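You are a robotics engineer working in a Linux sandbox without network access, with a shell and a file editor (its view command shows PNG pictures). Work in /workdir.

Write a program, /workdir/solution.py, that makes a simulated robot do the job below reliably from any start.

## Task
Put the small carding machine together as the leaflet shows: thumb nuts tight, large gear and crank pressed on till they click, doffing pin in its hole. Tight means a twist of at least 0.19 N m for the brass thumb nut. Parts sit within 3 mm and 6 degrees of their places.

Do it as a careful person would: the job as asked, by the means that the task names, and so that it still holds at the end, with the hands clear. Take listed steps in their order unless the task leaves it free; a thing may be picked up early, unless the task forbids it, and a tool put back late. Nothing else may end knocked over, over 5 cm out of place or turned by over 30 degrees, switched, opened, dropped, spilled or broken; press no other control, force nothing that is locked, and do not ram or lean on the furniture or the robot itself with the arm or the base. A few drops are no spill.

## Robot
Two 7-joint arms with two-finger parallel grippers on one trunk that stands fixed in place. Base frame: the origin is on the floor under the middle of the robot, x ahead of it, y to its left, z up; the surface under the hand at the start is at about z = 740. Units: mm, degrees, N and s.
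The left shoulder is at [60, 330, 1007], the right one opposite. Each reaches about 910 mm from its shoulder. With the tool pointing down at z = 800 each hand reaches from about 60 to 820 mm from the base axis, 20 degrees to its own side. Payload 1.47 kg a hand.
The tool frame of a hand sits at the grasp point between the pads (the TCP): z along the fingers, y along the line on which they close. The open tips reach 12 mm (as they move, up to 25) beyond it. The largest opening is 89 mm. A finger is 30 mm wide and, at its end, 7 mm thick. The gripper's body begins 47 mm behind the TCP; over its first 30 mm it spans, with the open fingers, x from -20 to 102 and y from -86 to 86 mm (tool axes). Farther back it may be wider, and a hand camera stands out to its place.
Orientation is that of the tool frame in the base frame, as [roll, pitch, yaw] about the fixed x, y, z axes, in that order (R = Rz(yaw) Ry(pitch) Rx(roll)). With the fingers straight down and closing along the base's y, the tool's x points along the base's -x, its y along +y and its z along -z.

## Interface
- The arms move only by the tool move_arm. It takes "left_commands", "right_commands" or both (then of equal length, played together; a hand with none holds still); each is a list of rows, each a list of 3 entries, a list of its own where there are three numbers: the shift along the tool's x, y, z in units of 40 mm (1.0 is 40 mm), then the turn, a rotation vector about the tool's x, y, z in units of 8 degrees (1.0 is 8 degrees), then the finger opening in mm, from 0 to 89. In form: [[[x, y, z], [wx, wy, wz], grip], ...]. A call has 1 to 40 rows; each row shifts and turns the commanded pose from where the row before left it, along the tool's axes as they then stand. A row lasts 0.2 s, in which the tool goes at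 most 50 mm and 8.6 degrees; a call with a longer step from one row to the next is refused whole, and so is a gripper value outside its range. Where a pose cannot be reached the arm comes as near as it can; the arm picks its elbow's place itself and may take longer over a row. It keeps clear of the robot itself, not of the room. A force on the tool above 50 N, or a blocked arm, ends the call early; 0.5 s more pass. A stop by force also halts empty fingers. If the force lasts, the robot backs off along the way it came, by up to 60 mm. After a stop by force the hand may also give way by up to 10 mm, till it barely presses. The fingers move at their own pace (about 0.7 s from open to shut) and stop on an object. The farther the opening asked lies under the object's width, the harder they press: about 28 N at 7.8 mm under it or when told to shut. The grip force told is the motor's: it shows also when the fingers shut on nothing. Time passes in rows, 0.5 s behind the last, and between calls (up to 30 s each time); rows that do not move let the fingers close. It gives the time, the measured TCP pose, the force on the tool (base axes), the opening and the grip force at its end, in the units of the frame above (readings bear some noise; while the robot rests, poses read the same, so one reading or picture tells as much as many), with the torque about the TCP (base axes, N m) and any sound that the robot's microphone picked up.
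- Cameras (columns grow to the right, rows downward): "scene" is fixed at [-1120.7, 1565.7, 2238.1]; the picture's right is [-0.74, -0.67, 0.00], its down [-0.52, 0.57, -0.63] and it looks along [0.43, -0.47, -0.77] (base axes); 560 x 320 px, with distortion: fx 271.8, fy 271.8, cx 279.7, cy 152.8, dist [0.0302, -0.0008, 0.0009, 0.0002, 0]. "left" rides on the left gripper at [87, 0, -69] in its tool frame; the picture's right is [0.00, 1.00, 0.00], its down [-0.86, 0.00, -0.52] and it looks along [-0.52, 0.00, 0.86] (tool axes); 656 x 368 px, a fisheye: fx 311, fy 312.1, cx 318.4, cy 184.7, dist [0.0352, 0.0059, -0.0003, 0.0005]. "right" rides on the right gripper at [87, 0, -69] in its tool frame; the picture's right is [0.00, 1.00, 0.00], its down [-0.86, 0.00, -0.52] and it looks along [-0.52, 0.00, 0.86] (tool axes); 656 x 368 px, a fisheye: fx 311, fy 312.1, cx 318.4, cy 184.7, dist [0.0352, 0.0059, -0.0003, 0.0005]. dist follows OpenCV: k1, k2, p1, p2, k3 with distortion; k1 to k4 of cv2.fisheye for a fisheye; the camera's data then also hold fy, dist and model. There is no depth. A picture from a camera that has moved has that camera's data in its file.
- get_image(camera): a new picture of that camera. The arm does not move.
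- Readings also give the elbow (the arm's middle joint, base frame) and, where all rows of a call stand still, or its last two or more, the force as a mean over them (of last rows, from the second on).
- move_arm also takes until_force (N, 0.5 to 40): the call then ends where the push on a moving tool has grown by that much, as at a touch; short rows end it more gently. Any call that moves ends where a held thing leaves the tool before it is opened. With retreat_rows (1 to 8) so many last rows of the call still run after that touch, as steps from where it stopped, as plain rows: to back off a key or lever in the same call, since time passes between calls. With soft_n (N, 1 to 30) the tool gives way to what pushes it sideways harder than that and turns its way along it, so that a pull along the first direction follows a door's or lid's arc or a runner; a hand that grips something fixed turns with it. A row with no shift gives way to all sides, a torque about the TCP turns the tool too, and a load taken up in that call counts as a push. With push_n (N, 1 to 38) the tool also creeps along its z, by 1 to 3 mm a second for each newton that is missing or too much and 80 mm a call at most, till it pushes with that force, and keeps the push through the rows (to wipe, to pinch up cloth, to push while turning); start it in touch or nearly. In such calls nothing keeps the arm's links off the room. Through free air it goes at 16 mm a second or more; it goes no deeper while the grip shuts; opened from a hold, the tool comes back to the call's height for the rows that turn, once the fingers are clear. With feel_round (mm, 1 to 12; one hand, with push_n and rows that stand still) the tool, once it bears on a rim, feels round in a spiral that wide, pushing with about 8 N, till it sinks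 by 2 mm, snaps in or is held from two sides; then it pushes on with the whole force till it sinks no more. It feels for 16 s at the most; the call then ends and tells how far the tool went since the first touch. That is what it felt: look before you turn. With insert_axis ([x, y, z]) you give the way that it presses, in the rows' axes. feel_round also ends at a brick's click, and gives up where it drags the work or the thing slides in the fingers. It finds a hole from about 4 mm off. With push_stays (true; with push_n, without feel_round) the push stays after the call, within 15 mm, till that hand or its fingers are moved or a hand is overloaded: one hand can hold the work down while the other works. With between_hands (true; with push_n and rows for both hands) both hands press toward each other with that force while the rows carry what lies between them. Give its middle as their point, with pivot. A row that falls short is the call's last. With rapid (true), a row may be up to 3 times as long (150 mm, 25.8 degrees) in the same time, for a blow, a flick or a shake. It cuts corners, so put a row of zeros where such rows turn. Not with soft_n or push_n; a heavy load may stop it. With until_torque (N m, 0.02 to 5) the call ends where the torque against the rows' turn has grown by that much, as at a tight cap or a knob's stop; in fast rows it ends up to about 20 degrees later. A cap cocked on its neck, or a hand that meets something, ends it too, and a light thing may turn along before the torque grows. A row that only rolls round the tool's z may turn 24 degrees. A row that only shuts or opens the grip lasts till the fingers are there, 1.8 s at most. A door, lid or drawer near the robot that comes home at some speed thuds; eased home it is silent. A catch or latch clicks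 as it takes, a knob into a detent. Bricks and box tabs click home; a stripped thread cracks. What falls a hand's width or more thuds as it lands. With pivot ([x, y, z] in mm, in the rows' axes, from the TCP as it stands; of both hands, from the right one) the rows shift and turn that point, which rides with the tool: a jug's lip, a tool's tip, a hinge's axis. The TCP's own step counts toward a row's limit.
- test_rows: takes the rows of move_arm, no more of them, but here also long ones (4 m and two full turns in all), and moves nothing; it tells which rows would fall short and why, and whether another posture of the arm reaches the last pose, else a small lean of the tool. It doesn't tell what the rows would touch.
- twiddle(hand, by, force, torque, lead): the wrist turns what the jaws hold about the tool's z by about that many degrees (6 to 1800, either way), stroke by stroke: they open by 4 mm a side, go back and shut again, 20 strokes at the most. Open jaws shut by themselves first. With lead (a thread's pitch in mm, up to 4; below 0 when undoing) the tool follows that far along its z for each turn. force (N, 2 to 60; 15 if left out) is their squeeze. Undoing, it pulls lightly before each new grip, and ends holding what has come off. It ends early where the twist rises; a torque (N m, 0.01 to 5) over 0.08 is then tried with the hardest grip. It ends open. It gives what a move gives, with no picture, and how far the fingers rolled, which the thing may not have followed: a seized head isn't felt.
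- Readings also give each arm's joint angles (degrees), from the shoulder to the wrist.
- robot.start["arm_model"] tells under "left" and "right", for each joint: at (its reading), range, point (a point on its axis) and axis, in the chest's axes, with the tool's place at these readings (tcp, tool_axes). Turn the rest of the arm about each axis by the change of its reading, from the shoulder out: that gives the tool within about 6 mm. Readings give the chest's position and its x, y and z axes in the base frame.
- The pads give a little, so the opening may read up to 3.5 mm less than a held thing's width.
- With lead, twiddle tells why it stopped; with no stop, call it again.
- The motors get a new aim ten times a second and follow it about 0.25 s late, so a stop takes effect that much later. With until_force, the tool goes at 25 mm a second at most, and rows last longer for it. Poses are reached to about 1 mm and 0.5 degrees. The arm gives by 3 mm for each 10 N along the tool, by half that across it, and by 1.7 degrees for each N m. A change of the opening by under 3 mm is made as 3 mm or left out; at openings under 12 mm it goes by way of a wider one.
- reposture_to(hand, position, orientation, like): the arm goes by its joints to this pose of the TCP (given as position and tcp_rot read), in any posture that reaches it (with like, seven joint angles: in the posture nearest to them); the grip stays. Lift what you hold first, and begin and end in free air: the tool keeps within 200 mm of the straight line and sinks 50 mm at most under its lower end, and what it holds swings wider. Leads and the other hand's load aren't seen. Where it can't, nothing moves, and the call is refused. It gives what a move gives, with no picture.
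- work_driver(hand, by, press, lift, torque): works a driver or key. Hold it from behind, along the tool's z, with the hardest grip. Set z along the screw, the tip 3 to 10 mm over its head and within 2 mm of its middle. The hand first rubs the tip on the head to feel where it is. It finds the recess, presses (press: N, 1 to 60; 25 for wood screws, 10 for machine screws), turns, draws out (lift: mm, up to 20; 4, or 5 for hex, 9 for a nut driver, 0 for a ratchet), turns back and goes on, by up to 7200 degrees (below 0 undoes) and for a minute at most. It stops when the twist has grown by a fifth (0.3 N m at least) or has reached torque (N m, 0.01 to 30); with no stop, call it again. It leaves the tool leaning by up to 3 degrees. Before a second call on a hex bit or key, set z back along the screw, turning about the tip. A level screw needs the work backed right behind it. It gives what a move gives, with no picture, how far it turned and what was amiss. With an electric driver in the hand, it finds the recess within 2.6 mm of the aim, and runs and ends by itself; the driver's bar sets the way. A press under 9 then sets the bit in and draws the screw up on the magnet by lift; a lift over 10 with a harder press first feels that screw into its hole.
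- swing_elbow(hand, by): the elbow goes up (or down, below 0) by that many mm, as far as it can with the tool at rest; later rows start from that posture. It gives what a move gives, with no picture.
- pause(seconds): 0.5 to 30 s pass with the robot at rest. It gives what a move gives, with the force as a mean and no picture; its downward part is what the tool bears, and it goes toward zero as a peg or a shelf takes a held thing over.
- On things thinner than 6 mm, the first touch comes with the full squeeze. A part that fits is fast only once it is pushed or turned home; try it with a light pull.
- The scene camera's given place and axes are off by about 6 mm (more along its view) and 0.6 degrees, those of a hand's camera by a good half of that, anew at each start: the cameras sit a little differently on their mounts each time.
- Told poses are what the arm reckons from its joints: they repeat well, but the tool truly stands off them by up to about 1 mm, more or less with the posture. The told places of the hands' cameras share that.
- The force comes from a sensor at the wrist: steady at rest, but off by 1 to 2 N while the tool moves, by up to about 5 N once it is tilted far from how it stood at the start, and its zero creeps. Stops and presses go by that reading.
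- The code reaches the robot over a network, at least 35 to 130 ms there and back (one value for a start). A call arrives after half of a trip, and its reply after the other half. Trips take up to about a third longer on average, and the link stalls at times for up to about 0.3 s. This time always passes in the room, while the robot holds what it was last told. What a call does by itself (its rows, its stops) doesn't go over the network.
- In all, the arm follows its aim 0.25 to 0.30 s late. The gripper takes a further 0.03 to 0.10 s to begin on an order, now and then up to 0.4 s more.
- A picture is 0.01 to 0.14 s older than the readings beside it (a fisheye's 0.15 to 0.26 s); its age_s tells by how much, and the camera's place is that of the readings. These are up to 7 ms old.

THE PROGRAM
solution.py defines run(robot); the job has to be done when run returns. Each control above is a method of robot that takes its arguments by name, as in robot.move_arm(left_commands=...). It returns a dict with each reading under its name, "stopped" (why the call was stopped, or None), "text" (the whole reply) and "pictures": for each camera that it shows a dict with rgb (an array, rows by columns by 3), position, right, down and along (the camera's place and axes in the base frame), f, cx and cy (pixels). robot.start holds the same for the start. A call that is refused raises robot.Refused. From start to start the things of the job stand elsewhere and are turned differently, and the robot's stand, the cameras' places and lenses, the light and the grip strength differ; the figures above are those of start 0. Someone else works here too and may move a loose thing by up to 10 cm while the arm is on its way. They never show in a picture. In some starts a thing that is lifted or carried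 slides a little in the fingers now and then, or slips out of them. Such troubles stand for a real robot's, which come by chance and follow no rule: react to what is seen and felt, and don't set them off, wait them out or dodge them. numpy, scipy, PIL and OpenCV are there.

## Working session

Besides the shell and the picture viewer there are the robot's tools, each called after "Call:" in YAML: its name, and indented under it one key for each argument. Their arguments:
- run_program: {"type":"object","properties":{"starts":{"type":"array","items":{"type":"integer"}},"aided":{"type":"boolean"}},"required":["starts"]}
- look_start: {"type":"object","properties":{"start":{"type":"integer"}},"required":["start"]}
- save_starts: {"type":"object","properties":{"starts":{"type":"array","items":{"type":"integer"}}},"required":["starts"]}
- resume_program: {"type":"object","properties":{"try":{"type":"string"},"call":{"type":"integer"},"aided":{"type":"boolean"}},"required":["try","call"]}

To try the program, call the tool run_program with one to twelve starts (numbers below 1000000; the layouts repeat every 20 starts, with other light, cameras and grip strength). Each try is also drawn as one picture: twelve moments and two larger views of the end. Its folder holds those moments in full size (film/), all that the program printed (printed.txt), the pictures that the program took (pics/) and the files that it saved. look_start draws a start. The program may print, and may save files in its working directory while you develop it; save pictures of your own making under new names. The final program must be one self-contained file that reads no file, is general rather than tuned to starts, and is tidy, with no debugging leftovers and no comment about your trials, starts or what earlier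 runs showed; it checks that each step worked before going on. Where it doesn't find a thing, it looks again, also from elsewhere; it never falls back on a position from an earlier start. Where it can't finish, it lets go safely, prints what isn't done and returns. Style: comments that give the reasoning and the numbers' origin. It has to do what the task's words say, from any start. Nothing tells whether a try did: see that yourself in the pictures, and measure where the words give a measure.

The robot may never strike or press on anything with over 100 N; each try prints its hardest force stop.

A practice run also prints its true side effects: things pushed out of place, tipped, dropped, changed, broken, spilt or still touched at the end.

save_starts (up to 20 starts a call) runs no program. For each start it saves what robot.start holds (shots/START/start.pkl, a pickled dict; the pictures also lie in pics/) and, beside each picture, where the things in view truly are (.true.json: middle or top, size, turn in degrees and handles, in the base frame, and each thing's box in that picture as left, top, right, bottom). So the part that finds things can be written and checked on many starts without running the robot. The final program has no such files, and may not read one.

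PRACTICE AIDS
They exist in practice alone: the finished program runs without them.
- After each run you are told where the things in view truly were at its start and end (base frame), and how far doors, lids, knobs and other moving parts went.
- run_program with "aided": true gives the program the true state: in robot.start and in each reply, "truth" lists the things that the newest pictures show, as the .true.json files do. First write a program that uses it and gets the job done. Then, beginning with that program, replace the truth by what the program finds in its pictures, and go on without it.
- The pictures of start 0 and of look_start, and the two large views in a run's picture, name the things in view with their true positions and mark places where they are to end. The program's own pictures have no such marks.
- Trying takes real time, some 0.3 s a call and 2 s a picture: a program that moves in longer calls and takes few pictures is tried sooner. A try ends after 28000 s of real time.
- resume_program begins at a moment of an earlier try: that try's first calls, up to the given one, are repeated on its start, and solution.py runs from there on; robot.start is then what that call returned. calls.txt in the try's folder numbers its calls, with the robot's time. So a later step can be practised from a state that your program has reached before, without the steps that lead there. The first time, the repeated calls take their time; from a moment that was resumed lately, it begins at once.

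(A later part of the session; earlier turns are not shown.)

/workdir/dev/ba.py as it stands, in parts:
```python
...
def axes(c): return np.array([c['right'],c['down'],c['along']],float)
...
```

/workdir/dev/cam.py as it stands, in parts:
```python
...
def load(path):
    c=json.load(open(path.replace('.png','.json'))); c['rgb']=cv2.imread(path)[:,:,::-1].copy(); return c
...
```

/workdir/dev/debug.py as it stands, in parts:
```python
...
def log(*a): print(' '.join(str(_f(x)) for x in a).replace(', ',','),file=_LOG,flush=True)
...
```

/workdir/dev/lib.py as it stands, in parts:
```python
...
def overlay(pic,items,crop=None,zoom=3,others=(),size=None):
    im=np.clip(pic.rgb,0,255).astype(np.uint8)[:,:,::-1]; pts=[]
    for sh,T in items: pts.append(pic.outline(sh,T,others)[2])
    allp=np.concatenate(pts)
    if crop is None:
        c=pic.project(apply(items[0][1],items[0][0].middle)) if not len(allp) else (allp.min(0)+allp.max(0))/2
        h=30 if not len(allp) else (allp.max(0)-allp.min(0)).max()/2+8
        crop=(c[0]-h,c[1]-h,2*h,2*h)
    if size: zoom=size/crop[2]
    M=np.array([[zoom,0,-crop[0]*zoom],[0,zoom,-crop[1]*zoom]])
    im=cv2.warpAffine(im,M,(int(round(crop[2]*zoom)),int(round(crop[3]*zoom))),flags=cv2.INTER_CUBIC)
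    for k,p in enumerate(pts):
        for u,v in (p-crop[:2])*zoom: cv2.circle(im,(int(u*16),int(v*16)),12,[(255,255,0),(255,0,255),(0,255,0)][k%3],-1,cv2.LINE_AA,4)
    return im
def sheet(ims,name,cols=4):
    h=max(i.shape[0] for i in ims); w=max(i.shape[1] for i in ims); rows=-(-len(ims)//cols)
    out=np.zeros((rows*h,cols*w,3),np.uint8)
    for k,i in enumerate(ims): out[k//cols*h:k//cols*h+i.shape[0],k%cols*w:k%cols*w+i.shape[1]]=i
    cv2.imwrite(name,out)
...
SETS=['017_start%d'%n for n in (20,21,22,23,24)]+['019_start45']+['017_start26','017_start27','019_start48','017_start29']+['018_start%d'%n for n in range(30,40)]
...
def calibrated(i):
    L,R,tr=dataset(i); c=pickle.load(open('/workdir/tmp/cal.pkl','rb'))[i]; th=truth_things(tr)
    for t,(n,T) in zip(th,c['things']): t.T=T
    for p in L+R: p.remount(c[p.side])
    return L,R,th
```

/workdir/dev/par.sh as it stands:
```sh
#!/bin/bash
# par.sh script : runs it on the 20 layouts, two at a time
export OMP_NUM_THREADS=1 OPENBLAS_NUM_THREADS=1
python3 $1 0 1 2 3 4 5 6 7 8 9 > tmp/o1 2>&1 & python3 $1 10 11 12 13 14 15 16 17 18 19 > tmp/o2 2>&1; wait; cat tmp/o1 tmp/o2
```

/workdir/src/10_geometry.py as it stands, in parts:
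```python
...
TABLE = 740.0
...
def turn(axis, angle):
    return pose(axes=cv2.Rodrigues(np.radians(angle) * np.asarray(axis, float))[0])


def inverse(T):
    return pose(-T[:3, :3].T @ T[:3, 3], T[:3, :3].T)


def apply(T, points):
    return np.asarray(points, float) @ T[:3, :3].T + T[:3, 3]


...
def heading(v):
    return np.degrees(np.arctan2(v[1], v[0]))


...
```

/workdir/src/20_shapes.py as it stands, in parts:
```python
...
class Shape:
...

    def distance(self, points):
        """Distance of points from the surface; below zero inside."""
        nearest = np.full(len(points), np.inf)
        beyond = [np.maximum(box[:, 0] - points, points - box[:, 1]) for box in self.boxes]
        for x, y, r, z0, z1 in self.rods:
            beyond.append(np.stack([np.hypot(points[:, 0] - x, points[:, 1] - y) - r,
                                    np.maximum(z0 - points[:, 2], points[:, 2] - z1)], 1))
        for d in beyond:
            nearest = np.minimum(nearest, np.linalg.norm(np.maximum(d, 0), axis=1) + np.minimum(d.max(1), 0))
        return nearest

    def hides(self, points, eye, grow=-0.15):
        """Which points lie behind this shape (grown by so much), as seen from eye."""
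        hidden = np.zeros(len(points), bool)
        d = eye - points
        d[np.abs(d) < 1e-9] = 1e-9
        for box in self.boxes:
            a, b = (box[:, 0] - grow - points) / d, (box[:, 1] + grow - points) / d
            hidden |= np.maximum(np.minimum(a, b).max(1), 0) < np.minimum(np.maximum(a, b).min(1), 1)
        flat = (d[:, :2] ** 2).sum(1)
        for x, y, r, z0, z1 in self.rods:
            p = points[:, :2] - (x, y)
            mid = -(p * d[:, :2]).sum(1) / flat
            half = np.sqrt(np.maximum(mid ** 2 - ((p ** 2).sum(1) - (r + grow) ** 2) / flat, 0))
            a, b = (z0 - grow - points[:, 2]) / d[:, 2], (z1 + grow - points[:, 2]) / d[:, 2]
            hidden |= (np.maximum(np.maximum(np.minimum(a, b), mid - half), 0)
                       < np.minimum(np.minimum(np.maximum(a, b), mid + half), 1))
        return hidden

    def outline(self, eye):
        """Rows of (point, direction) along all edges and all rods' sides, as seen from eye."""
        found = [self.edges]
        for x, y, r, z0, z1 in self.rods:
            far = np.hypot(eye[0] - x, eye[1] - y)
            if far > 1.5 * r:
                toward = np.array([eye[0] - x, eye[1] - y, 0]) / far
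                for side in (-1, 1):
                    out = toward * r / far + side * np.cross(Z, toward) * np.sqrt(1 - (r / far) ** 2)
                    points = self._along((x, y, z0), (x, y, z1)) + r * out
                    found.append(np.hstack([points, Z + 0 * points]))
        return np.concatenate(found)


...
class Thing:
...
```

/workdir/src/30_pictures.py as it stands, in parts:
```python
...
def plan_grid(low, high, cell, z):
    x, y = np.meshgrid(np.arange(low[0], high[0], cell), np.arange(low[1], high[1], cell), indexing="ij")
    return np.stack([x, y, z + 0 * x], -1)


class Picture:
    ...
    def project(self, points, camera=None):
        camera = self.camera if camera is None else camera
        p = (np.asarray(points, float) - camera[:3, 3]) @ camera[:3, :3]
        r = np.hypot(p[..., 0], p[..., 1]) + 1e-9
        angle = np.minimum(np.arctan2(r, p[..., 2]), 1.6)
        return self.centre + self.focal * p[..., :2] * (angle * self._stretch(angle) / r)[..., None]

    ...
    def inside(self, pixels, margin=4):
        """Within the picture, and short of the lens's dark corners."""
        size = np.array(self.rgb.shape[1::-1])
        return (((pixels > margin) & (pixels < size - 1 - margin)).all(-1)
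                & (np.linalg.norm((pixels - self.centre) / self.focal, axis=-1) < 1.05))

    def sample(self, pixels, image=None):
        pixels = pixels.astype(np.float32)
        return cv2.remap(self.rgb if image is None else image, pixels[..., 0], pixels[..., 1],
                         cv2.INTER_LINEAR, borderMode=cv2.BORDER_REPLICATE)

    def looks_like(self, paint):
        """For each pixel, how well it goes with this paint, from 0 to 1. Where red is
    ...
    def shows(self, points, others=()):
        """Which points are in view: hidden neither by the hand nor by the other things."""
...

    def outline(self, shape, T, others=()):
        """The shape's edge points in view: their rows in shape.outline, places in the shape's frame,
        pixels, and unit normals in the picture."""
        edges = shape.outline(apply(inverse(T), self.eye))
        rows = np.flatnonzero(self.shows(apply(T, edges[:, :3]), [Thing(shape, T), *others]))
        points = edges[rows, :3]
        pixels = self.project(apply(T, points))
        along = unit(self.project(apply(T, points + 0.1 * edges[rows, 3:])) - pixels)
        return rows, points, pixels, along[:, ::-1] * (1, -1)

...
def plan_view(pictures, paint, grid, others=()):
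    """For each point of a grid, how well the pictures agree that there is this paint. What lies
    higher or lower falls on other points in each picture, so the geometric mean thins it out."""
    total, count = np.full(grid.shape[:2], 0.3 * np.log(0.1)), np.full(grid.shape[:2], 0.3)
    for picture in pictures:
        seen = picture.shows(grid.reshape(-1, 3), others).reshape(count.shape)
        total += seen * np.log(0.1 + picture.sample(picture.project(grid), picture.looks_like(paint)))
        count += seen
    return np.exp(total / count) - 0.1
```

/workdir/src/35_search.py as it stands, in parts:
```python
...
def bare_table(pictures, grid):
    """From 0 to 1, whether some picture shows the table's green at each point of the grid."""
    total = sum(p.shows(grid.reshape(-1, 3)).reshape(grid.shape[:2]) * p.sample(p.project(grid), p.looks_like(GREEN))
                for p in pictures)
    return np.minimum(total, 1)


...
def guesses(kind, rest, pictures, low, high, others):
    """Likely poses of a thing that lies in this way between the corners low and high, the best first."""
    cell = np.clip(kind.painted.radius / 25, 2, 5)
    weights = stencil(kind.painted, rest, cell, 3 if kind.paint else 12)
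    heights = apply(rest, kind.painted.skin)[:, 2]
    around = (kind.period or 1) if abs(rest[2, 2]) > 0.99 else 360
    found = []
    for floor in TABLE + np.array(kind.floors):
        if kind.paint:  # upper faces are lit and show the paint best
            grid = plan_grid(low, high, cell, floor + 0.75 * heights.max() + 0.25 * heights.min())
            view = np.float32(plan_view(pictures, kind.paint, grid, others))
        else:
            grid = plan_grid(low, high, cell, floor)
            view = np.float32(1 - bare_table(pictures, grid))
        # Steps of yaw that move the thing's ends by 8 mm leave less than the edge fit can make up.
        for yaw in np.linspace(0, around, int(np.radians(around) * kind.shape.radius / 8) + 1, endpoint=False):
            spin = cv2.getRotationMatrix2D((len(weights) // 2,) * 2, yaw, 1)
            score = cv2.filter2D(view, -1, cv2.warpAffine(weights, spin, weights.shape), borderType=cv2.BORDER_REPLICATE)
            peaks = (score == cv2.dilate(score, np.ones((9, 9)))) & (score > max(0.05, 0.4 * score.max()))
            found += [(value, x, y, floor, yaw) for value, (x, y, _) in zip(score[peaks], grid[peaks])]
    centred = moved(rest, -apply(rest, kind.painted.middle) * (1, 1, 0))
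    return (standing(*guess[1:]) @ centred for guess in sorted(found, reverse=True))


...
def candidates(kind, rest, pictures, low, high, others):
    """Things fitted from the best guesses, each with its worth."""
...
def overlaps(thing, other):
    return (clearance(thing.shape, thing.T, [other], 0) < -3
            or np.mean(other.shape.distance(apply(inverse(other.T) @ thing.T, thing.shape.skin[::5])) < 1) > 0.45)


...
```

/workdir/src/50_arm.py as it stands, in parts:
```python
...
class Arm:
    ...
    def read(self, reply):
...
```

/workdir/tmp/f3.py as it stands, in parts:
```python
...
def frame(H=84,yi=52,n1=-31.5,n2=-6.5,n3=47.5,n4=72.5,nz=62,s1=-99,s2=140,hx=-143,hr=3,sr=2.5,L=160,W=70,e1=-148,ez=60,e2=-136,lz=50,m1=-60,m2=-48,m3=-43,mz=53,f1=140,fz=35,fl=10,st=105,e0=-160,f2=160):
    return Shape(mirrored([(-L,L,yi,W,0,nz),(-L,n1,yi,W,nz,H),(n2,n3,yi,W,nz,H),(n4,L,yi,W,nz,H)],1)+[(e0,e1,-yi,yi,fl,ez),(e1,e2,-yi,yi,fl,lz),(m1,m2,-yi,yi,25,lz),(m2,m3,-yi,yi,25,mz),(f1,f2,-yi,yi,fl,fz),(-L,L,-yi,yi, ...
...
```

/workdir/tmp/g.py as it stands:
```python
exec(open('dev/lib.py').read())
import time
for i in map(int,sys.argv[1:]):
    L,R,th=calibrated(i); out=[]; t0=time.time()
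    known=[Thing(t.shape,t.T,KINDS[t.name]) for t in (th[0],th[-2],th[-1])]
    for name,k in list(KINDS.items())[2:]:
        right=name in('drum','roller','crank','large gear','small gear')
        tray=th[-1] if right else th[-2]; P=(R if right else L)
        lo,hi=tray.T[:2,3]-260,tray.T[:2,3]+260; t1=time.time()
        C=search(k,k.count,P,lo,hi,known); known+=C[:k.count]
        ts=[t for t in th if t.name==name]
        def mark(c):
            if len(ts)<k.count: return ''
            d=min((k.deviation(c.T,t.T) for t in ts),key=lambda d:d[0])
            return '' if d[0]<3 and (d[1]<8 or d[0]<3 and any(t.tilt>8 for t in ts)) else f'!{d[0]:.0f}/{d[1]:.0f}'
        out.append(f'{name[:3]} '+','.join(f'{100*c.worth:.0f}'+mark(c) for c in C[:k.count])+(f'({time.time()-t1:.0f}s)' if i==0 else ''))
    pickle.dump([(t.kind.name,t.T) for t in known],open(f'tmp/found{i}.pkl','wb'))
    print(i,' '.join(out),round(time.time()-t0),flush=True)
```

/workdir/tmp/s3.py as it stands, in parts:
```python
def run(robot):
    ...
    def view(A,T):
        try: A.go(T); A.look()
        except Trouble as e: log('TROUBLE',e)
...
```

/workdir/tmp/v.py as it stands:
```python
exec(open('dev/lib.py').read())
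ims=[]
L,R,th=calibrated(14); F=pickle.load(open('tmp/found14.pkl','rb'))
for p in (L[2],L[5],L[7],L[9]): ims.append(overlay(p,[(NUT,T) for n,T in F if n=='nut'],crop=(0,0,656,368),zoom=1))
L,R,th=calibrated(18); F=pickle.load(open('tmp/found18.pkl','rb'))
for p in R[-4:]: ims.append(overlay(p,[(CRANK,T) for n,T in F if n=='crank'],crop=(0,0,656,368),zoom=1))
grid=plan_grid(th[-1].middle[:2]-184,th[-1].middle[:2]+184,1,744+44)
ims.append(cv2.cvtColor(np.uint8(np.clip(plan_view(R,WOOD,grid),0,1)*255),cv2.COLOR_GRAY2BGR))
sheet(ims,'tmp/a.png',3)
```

View /workdir/tmp/a.png

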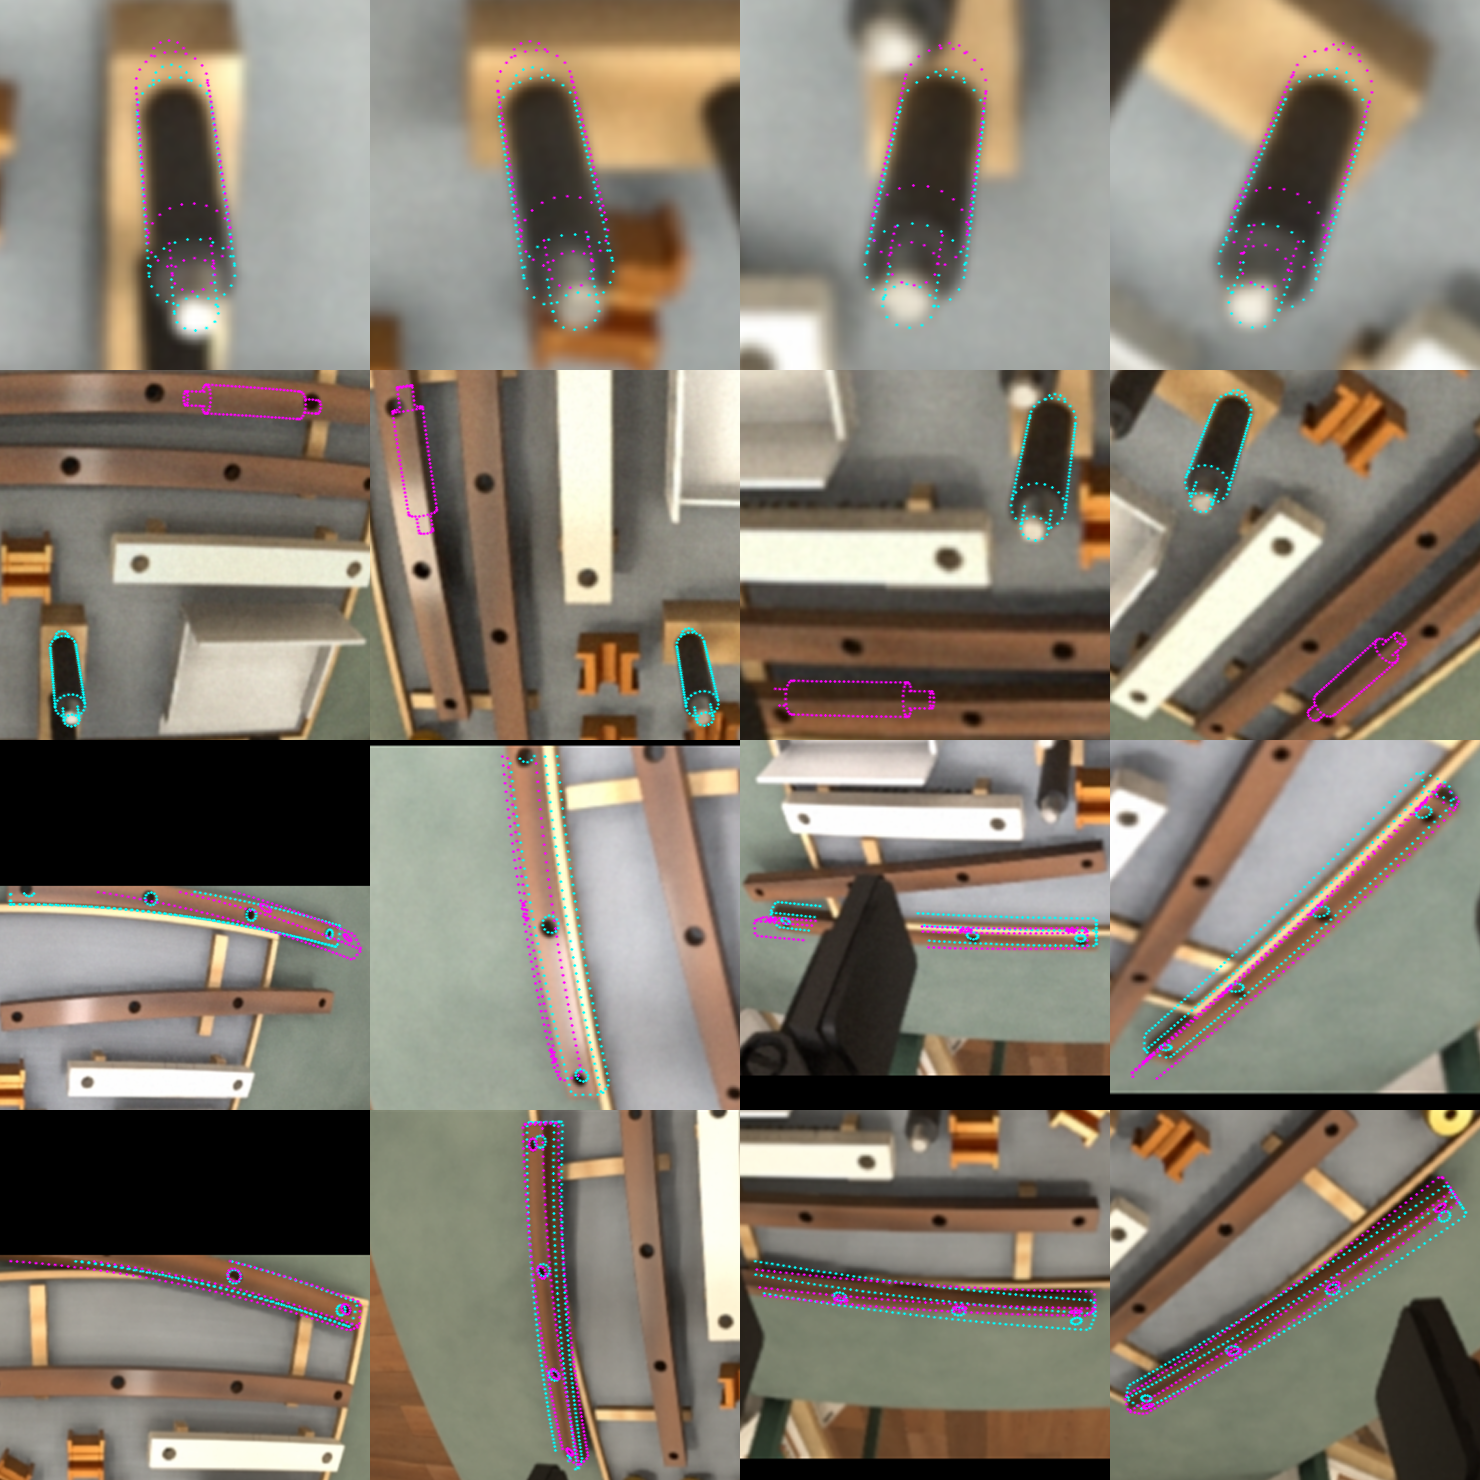

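```bash
cd /workdir && sed -i 's/M=np.array(\[\[zoom,0,-crop\[0\]\*zoom\],\[0,zoom,-crop\[1\]\*zoom\]\])/M=np.array([[zoom,0,-crop[0]*zoom],[0,zoom,-crop[1]*zoom]],float)/' dev/lib.py && python3 tmp/v.py && echo ok
```

```text
ok
```

View /workdir/tmp/a.png

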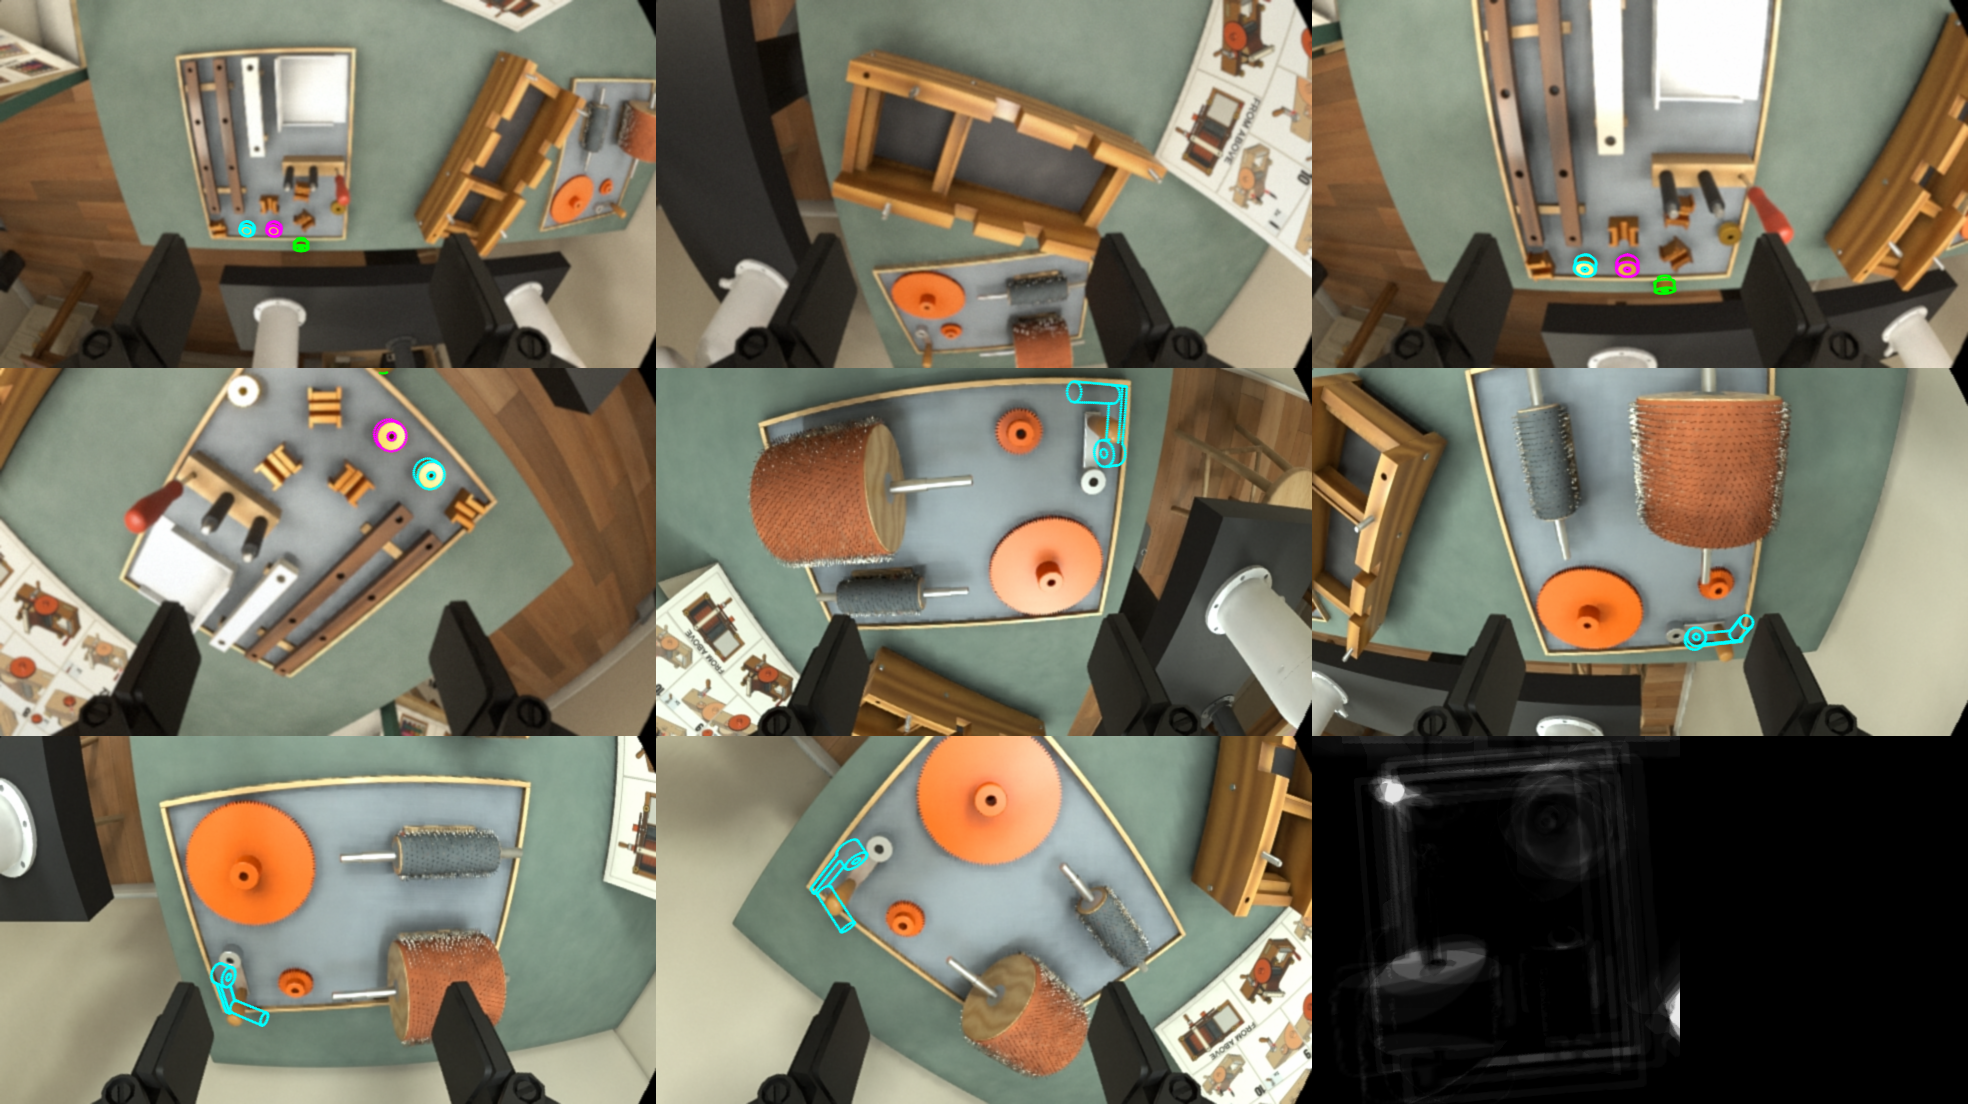

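```bash
cd /workdir && cat > tmp/v.py <<'E'
exec(open('dev/lib.py').read())
for i,name in ((14,'nut'),(18,'crank')):
    L,R,th=calibrated(i); F=pickle.load(open(f'tmp/found{i}.pkl','rb')); k=KINDS[name]
    known=[]
    for n,T in F:
        if n==name: break
        known.append(Thing(KINDS[n].shape,T,KINDS[n]))
    tray=th[-1 if name=='crank' else -2]; P=R if name=='crank' else L
    for c in itertools.islice(candidates(k,k.rests[0],P,tray.T[:2,3]-260,tray.T[:2,3]+260,known),32 if name=='crank' else 6):
        print(c.T[:3,3].round(),round(heading(c.T[:3,0])),round(c.worth,2),[o.kind.name for o in known if overlaps(c,o)],end=' ; ')
    print(tray.T[:3,3])
E
python3 tmp/v.py
```

```text
[305. 269. 741.] 0 0.65 [] ; [344. 366. 746.] 0 0.7 [] ; [344. 316. 746.] 0 0.67 [] ; [482.44 314.28 740.  ]
[ 434. -192.  750.] 12 0.22 ['frame'] ; [ 480. -146.  750.] -78 0.2 ['frame'] ; [ 539. -199.  740.] 177 0.21 ['frame'] ; [ 504. -246.  751.] 92 0.17 ['frame'] ; [ 517. -241.  739.] 109 0.21 ['frame'] ; [ 521. -249.  742.] -8 0.23 ['frame'] ; [ 438. -216.  753.] 16 0.15 ['frame'] ; [ 568. -196.  753.] -94 0.17 ['frame'] ; [ 602. -251.  749.] -165 0.17 ['frame'] ; [ 564. -321.  737.] 79 0.19 ['frame', 'tray'] ; [ 459. -158.  742.] -41 0.33 ['frame'] ; [ 536. -173.  744.] -152 0.21 ['frame'] ; [ 542. -227.  750.] 140 0.24 ['frame'] ; [ 520. -144.  756.] -118 0.2 ['frame'] ; [ 480. -228.  750.] -1 0.2 ['frame'] ; [ 485. -239.  754.] 5 0.17 ['frame'] ; [ 534. -266.  747.] 9 0.19 ['frame'] ; [ 536. -230.  738.] -42 0.22 ['frame'] ; [ 542. -176.  750.] -88 0.24 ['frame'] ; [ 460. -212.  745.] 7 0.2 ['frame'] ; [ 616. -232.  746.] -138 0.34 ['frame'] ; [ 451. -154.  749.] -37 0.39 ['frame'] ; [ 592. -234.  748.] 174 0.24 ['frame'] ; [ 557. -300.  751.] 95 0.15 ['frame'] ; [ 551. -185.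  750.] -87 0.21 ['frame'] ; [ 606. -237.  763.] 175 0.18 ['frame'] ; [ 551. -307.  745.] 91 0.18 ['tray'] ; [ 505. -165.  748.] -72 0.21 ['frame'] ; [ 575. -231.  749.] 164 0.24 ['frame'] ; [ 521. -277.  749.] 92 0.14 ['frame'] ; [ 477. -250.  740.] 68 0.1 ['frame'] ; [ 570. -322.  741.] 92 0.18 ['frame', 'tray'] ; [ 484.05 -447.39  740.  ]
```

```bash
cd /workdir && python3 - <<'E'
s=open('src/35_search.py').read()
s=s.replace("(score > max(0.05, 0.4 * score.max()))","(score > max(0.02, 0.2 * score.max()))")
s=s.replace('''            view = np.float32(plan_view(pictures, kind.paint, grid, others))
''','''            view = np.float32(plan_view(pictures, kind.paint, grid, others))
            for other in others:
                view[other.shape.distance(apply(inverse(other.T), grid.reshape(-1, 3))).reshape(view.shape) < 2] = 0
''')
open('src/35_search.py','w').write(s)
s=open('src/30_pictures.py').read()
s=s.replace("np.full(grid.shape[:2], 0.3 * np.log(0.1)), np.full(grid.shape[:2], 0.3)","np.full(grid.shape[:2], np.log(0.1)), np.ones(grid.shape[:2])")
s=s.replace('''so the geometric mean thins it out."""''','''so the geometric mean thins it out;
    one added vote against does the same for points that few pictures show."""''')
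open('src/30_pictures.py','w').write(s)
E
cat > tmp/prof.py <<'E'
import cProfile,pstats,sys
sys.argv=['x','18']
cProfile.run(open('tmp/g.py').read(),'tmp/prof')
pstats.Stats('tmp/prof').sort_stats('tottime').print_stats(14)
E
OMP_NUM_THREADS=1 python3 tmp/prof.py | cut -c1-170 | grep -v '^$'
```

```text
18 dru 46 lar 62 sma 62 rol 44 cra 56 pan 70 bru 69 rai 63,62 rac 56 pin 45 pos 52,51 nut 70,63,62,61 blo 60,57,54,53 44
Fri Jan  1 17:19:12 2027    tmp/prof
         3463407 function calls (3448434 primitive calls) in 44.754 seconds
   Ordered by: internal time
   List reduced from 2332 to 14 due to restriction <14>
   ncalls  tottime  percall  cumtime  percall filename:lineno(function)
   307560   24.329    0.000   24.329    0.000 {method 'reduce' of 'numpy.ufunc' objects}
    13907    5.908    0.000   25.464    0.002 all:185(hides)
      957    1.944    0.002    1.944    0.002 {filter2D}
    11817    1.333    0.000    1.490    0.000 all:427(project)
     3880    1.152    0.000   29.224    0.008 all:468(shows)
     3188    1.001    0.000    5.062    0.002 all:174(distance)
      747    0.859    0.001    1.148    0.002 all:456(looks_like)
      108    0.796    0.007    2.666    0.025 all:514(best_change)
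    88601    0.727    0.000    0.745    0.000 all:37(apply)
     7312    0.445    0.000    0.445    0.000 {remap}
     2185    0.339    0.000    1.147    0.001 all:490(peaks)
     4960    0.309    0.000    0.869    0.000 all:445(inside)
```

```bash
cd /workdir && python3 - <<'E'
s=open('src/20_shapes.py').read()
a=s.index('    def distance'); b=s.index('    def outline')
s=s[:a]+'''    def distance(self, points):
        """Distance of points from the surface; below zero inside."""
        p = np.ascontiguousarray(np.transpose(points))
        beyond = [np.maximum(box[:, :1] - p, p - box[:, 1:]) for box in self.boxes]
        beyond += [np.array([np.hypot(p[0] - x, p[1] - y) - r, np.maximum(z0 - p[2], p[2] - z1)])
                   for x, y, r, z0, z1 in self.rods]
        return np.min([np.sqrt((np.maximum(d, 0) ** 2).sum(0)) + np.minimum(d.max(0), 0) for d in beyond], 0)

    def hides(self, points, eye, grow=-0.15):
        """Which points lie behind this shape (grown by so much), as seen from eye."""
        hidden = np.zeros(len(points), bool)
        p = np.ascontiguousarray(points.T)
        d = eye[:, None] - p
        d[np.abs(d) < 1e-9] = 1e-9
        for box in self.boxes:
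            a, b = (box[:, :1] - grow - p) / d, (box[:, 1:] + grow - p) / d
            hidden |= np.maximum(np.minimum(a, b).max(0), 0) < np.minimum(np.maximum(a, b).min(0), 1)
        flat = d[0] ** 2 + d[1] ** 2
        for x, y, r, z0, z1 in self.rods:
            u, v = p[0] - x, p[1] - y
            mid = -(u * d[0] + v * d[1]) / flat
            half = np.sqrt(np.maximum(mid ** 2 - (u ** 2 + v ** 2 - (r + grow) ** 2) / flat, 0))
            a, b = (z0 - grow - p[2]) / d[2], (z1 + grow - p[2]) / d[2]
            hidden |= (np.maximum(np.maximum(np.minimum(a, b), mid - half), 0)
                       < np.minimum(np.minimum(np.maximum(a, b), mid + half), 1))
        return hidden

'''+s[b:]
open('src/20_shapes.py','w').write(s)
s=open('src/30_pictures.py').read()
s=s.replace('''    def outline(self, shape, T, others=()):''','''    def shows_of(self, grid, others=()):
        """The same for a plan grid; every third point each way tells enough."""
        coarse = grid[1::3, 1::3]
        seen = self.shows(coarse.reshape(-1, 3), others).reshape(coarse.shape[:2])
        return cv2.resize(np.float32(seen), grid.shape[1::-1])

    def outline(self, shape, T, others=()):''')
s=s.replace("picture.shows(grid.reshape(-1, 3), others).reshape(count.shape)","picture.shows_of(grid, others)")
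open('src/30_pictures.py','w').write(s)
s=open('src/35_search.py').read()
s=s.replace('''    total = sum(p.shows(grid.reshape(-1, 3)).reshape(grid.shape[:2]) * p.sample(p.project(grid), p.looks_like(GREEN))
                for p in pictures)
    return np.minimum(total, 1)''','''    return np.minimum(sum(p.shows_of(grid) * p.sample(p.project(grid), p.looks_like(GREEN)) for p in pictures), 1)''')
open('src/35_search.py','w').write(s)
E
OMP_NUM_THREADS=1 python3 tmp/prof.py | cut -c1-130 | grep -v '^$' | head -12;  timeout 500 dev/par.sh tmp/g.py
```

```text
18 dru 46 lar 62 sma 62 rol 44 cra 56 pan 70 bru 69 rai 63,62 rac 56 pin 45 pos 52,51 nut 70,63,62,61 blo 60,57,54,53 11
Fri Jan  1 17:19:45 2027    tmp/prof
         2585436 function calls (2570463 primitive calls) in 11.844 seconds
   Ordered by: internal time
   List reduced from 2338 to 14 due to restriction <14>
   ncalls  tottime  percall  cumtime  percall filename:lineno(function)
      957    1.804    0.002    1.804    0.002 {filter2D}
    10924    1.223    0.000    1.510    0.000 all:182(hides)
      646    0.783    0.001    1.050    0.002 all:454(looks_like)
     9145    0.766    0.000    0.864    0.000 all:425(project)
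   209748    0.765    0.000    0.765    0.000 {method 'reduce' of 'numpy.ufunc' objects}
0 dru 46(1s) lar 66(1s) sma 60(1s) rol 41(3s) cra 60(1s) pan 58(1s) bru 59(1s) rai 55,54(4s) rac 55(1s) pin 43(1s) pos 48,47(1s) nut 71,67,63,62(1s) blo 61,55,53,51(1s) 16
1 dru 41 lar 65 sma 57 rol 38 cra 51 pan 59 bru 65 rai 63,61 rac 60 pin 48 pos 55,51 nut 74,70,69,66 blo 67,59,58,55 14
2 dru 46 lar 66 sma 64 rol 38 cra 63 pan 61 bru 63 rai 62,57 rac 59 pin 45 pos 57,56 nut 72,72,68,64 blo 67,60,58,57 12
3 dru 47 lar 66 sma 64 rol 41 cra 64 pan 56 bru 58 rai 56!5/2,54 rac 48 pin 44 pos 50,44 nut 69,63,60,58 blo 53,50,50,50 19
4 dru 42 lar 59 sma 59 rol 40 cra 58 pan 61 bru 65 rai 60,59 rac 54 pin 47 pos 54,51 nut 69,68,65,63 blo 57,57,54,52 13
5 dru 44 lar 70 sma 65 rol 43 cra 56 pan 62 bru 66 rai 65,62 rac 55 pin 48 pos 56,54 nut 73,71,70,57 blo 58,57,57,54 16
6 dru 46 lar 53 sma 63 rol 44 cra 54 pan 63 bru 65 rai 63,61 rac 55 pin 46 pos 58,53 nut 75,71,70,65 blo 65,58,57,57 9
7 dru 47 lar 61 sma 62 rol 44 cra 62 pan 58 bru 65 rai 61,58 rac 56 pin 44 pos 52,50 nut 73,72,66,58 blo 65,62,60,55 10
8 dru 48 lar 71 sma 68 rol 47 cra 62 pan 66 bru 67 rai 64,63 rac 57 pin 49 pos 59,56 nut 72,72,67,60 blo 66,62,57,56 12
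9 dru 40 lar 57 sma 60 rol 42!3/1 cra 53 pan 61 bru 62 rai 63,62 rac 59 pin 47 pos 62,61 nut 74,68,67,58 blo 65,60,59,59 14
10 dru 39 lar 71 sma 64 rol 42 cra 49 pan 63 bru 66 rai 67,60 rac 58 pin 48 pos 55,52 nut 69,62,61,58 blo 63,54,58!1/179,50 29
11 dru 44 lar 68 sma 66 rol 39 cra 58 pan 65 bru 65 rai 68,61 rac 55 pin 45 pos 55,54 nut 66,63,62,60 blo 61,55,54,50 12
12 dru 42 lar 67 sma 63 rol 41 cra 63 pan 62 bru 65 rai 63,62 rac 53 pin 44 pos 54,46 nut 66,65,63,58 blo 59,53,52,50 14
13 dru 44 lar 66 sma 65 rol 40 cra 63 pan 62 bru 63 rai 61,60 rac 56 pin 49 pos 57,54 nut 70,64,62,57 blo 65,60,58,56 13
14 dru 42 lar 70 sma 63 rol 42 cra 63 pan 59 bru 60 rai 56,54 rac 60 pin 44 pos 48,48 nut 70,67,65,57 blo 60,54,53,53 12
15 dru 45 lar 64 sma 64 rol 41 cra 60 pan 62 bru 68 rai 65,63 rac 60 pin 48 pos 57,53 nut 73,71,68,65 blo 63,59,57,57 13
16 dru 44 lar 65 sma 65 rol 42 cra 62 pan 66 bru 67 rai 63,62 rac 57 pin 48 pos 57,55 nut 70,63,62,55 blo 65,62,59,57 16
17 dru 45 lar 69 sma 63 rol 42 cra 63 pan 61 bru 65 rai 66,63 rac 61 pin 48 pos 56,55 nut 72,71,66,63 blo 65,56,56,56 11
18 dru 46 lar 62 sma 62 rol 44 cra 56 pan 70 bru 69 rai 63,62 rac 56 pin 45 pos 52,51 nut 70,63,62,61 blo 60,57,54,53 10
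19 dru 44 lar 69 sma 64 rol 44 cra 59 pan 66 bru 66 rai 68,64 rac 61 pin 49 pos 60,58 nut 69,67,66,63 blo 63,59,57,57 10
```

```bash
cd /workdir && cat > src/40_room.py <<'E'
# ----------------------------------------------------------------------------
# The room: the table, the walls or shelves beside it, and the leaflet at its back.
# ----------------------------------------------------------------------------

class Room:
    CELL = 5
    LEAFLET_LEAN, LEAFLET_TOP = 0.4, TABLE + 285  # it leans back by 0.58 and is 265 high

    def __init__(self, pictures, things):
        grid = plan_grid((150, -950), (1150, 950), self.CELL, TABLE)
        bare = cv2.morphologyEx(np.uint8(bare_table(pictures, grid) > 0.5), cv2.MORPH_OPEN, np.ones((4, 4)))
        _, labels, stats, _ = cv2.connectedComponentsWithStats(bare)
        bare = (bare > 0) & (stats[labels, cv2.CC_STAT_AREA] > 600)
        corners = cv2.boxPoints(cv2.minAreaRect(np.float32(grid[bare][:, :2])))
        self.axes = turn(Z, (heading(corners[1] - corners[0]) + 45) % 90 - 45)[:2, :2]
        self.low, self.high = np.min(corners @ self.axes, 0), np.max(corners @ self.axes, 0)

        # The leaflet is the largest patch that is neither bare nor near the trays or the frame.
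        points = grid.reshape(-1, 3)
        unknown = ~bare.ravel() & (self.inset(points) > 10)
        for thing in things:
            unknown &= thing.shape.distance(apply(inverse(thing.T), points)) > 15
        unknown = cv2.morphologyEx(np.uint8(unknown).reshape(bare.shape), cv2.MORPH_OPEN, np.ones((9, 9)))
        count, labels, stats, _ = cv2.connectedComponentsWithStats(unknown)
        leaflet = labels == 1 + np.argmax(stats[1:, cv2.CC_STAT_AREA]) if count > 1 else unknown > 0
        # Its foot, as x for each y; widened, as it may lean sideways over the table too.
        self.ys = grid[0, :, 1]
        self.foot = cv2.erode(np.float32(np.where(leaflet, grid[..., 0], 2000).min(0)), np.ones((9, 1))).ravel()

    def inset(self, points):
        """How far within the table's edges points lie."""
        p = points[..., :2] @ self.axes
        return np.minimum(p - self.low, self.high - p).min(-1)

    def before_leaflet(self, points):
        foot = np.interp(points[..., 1], self.ys, self.foot) + self.LEAFLET_LEAN * (points[..., 2] - TABLE)
        return np.maximum(foot - points[..., 0], points[..., 2] - self.LEAFLET_TOP)

    def within_walls(self, points):
        """Walls and shelves may stand right at the table's sides."""
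        y = points[..., :2] @ self.axes[:, 1]
        return np.minimum(y - self.low[1], self.high[1] - y)
E
cat > tmp/v.py <<'E'
exec(open('dev/lib.py').read())
ims=[]
for i in range(20):
    L,R,th=calibrated(i); n=5 if SETS[i]>'018' else 4; P=L[:n]+R[:n]
    r=Room(P,[th[0],th[-1],th[-2]]); grid=plan_grid((150,-950),(1150,950),4,TABLE)
    im=np.repeat(np.uint8(bare_table(P,grid)*200)[...,None],3,2); im[abs(r.inset(grid))<3]=(0,0,255); im[abs(r.before_leaflet(grid))<4]=(0,255,255)
    ims.append(im[::-1,::-1].copy()); print(i,r.low.round(),r.high.round(),round(heading(r.axes[:,0]),1),r.foot.min(),end=' | ')
sheet(ims,'tmp/a.png',4)
E
python3 tmp/v.py
```

```text
0 [ 277. -634.] [1094.  624.] 0.6 745.0 | 1 [ 330. -525.] [1140.  725.] 0.0 750.0 | 2 [ 330. -625.] [1145.  630.] 0.0 805.0 | 3 [ 225. -620.] [1045.  635.] 0.0 665.0 | 4 [ 330. -775.] [1145.  490.] 0.0 815.0 | 5 [ 275. -525.] [1095.  730.] 0.0 760.0 | 6 [ 280. -675.] [1095.  580.] 0.0 740.0 | 7 [ 280. -625.] [1090.  630.] 0.0 705.0 | 8 [ 230. -575.] [1050.  680.] 0.0 675.0 | 9 [ 380. -725.] [1145.  530.] 0.0 835.0 | 10 [ 280. -575.] [1095.  680.] 0.0 720.0 | 11 [ 280. -575.] [1095.  680.] 0.0 700.0 | 12 [ 380. -720.] [1145.  530.] 0.0 825.0 | 13 [ 330. -670.] [1140.  580.] 0.0 780.0 | 14 [ 275. -625.] [1095.  625.] 0.0 720.0 | 15 [ 276. -581.] [1093.  675.] 0.4 755.0 | 16 [ 380. -725.] [1145.  530.] 0.0 850.0 | 17 [ 275. -523.] [1093.  735.] -0.4 730.0 | 18 [ 280. -720.] [1090.  530.] 0.0 725.0 | 19 [ 225. -525.] [1040.  725.] 0.0 675.0 | 
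```

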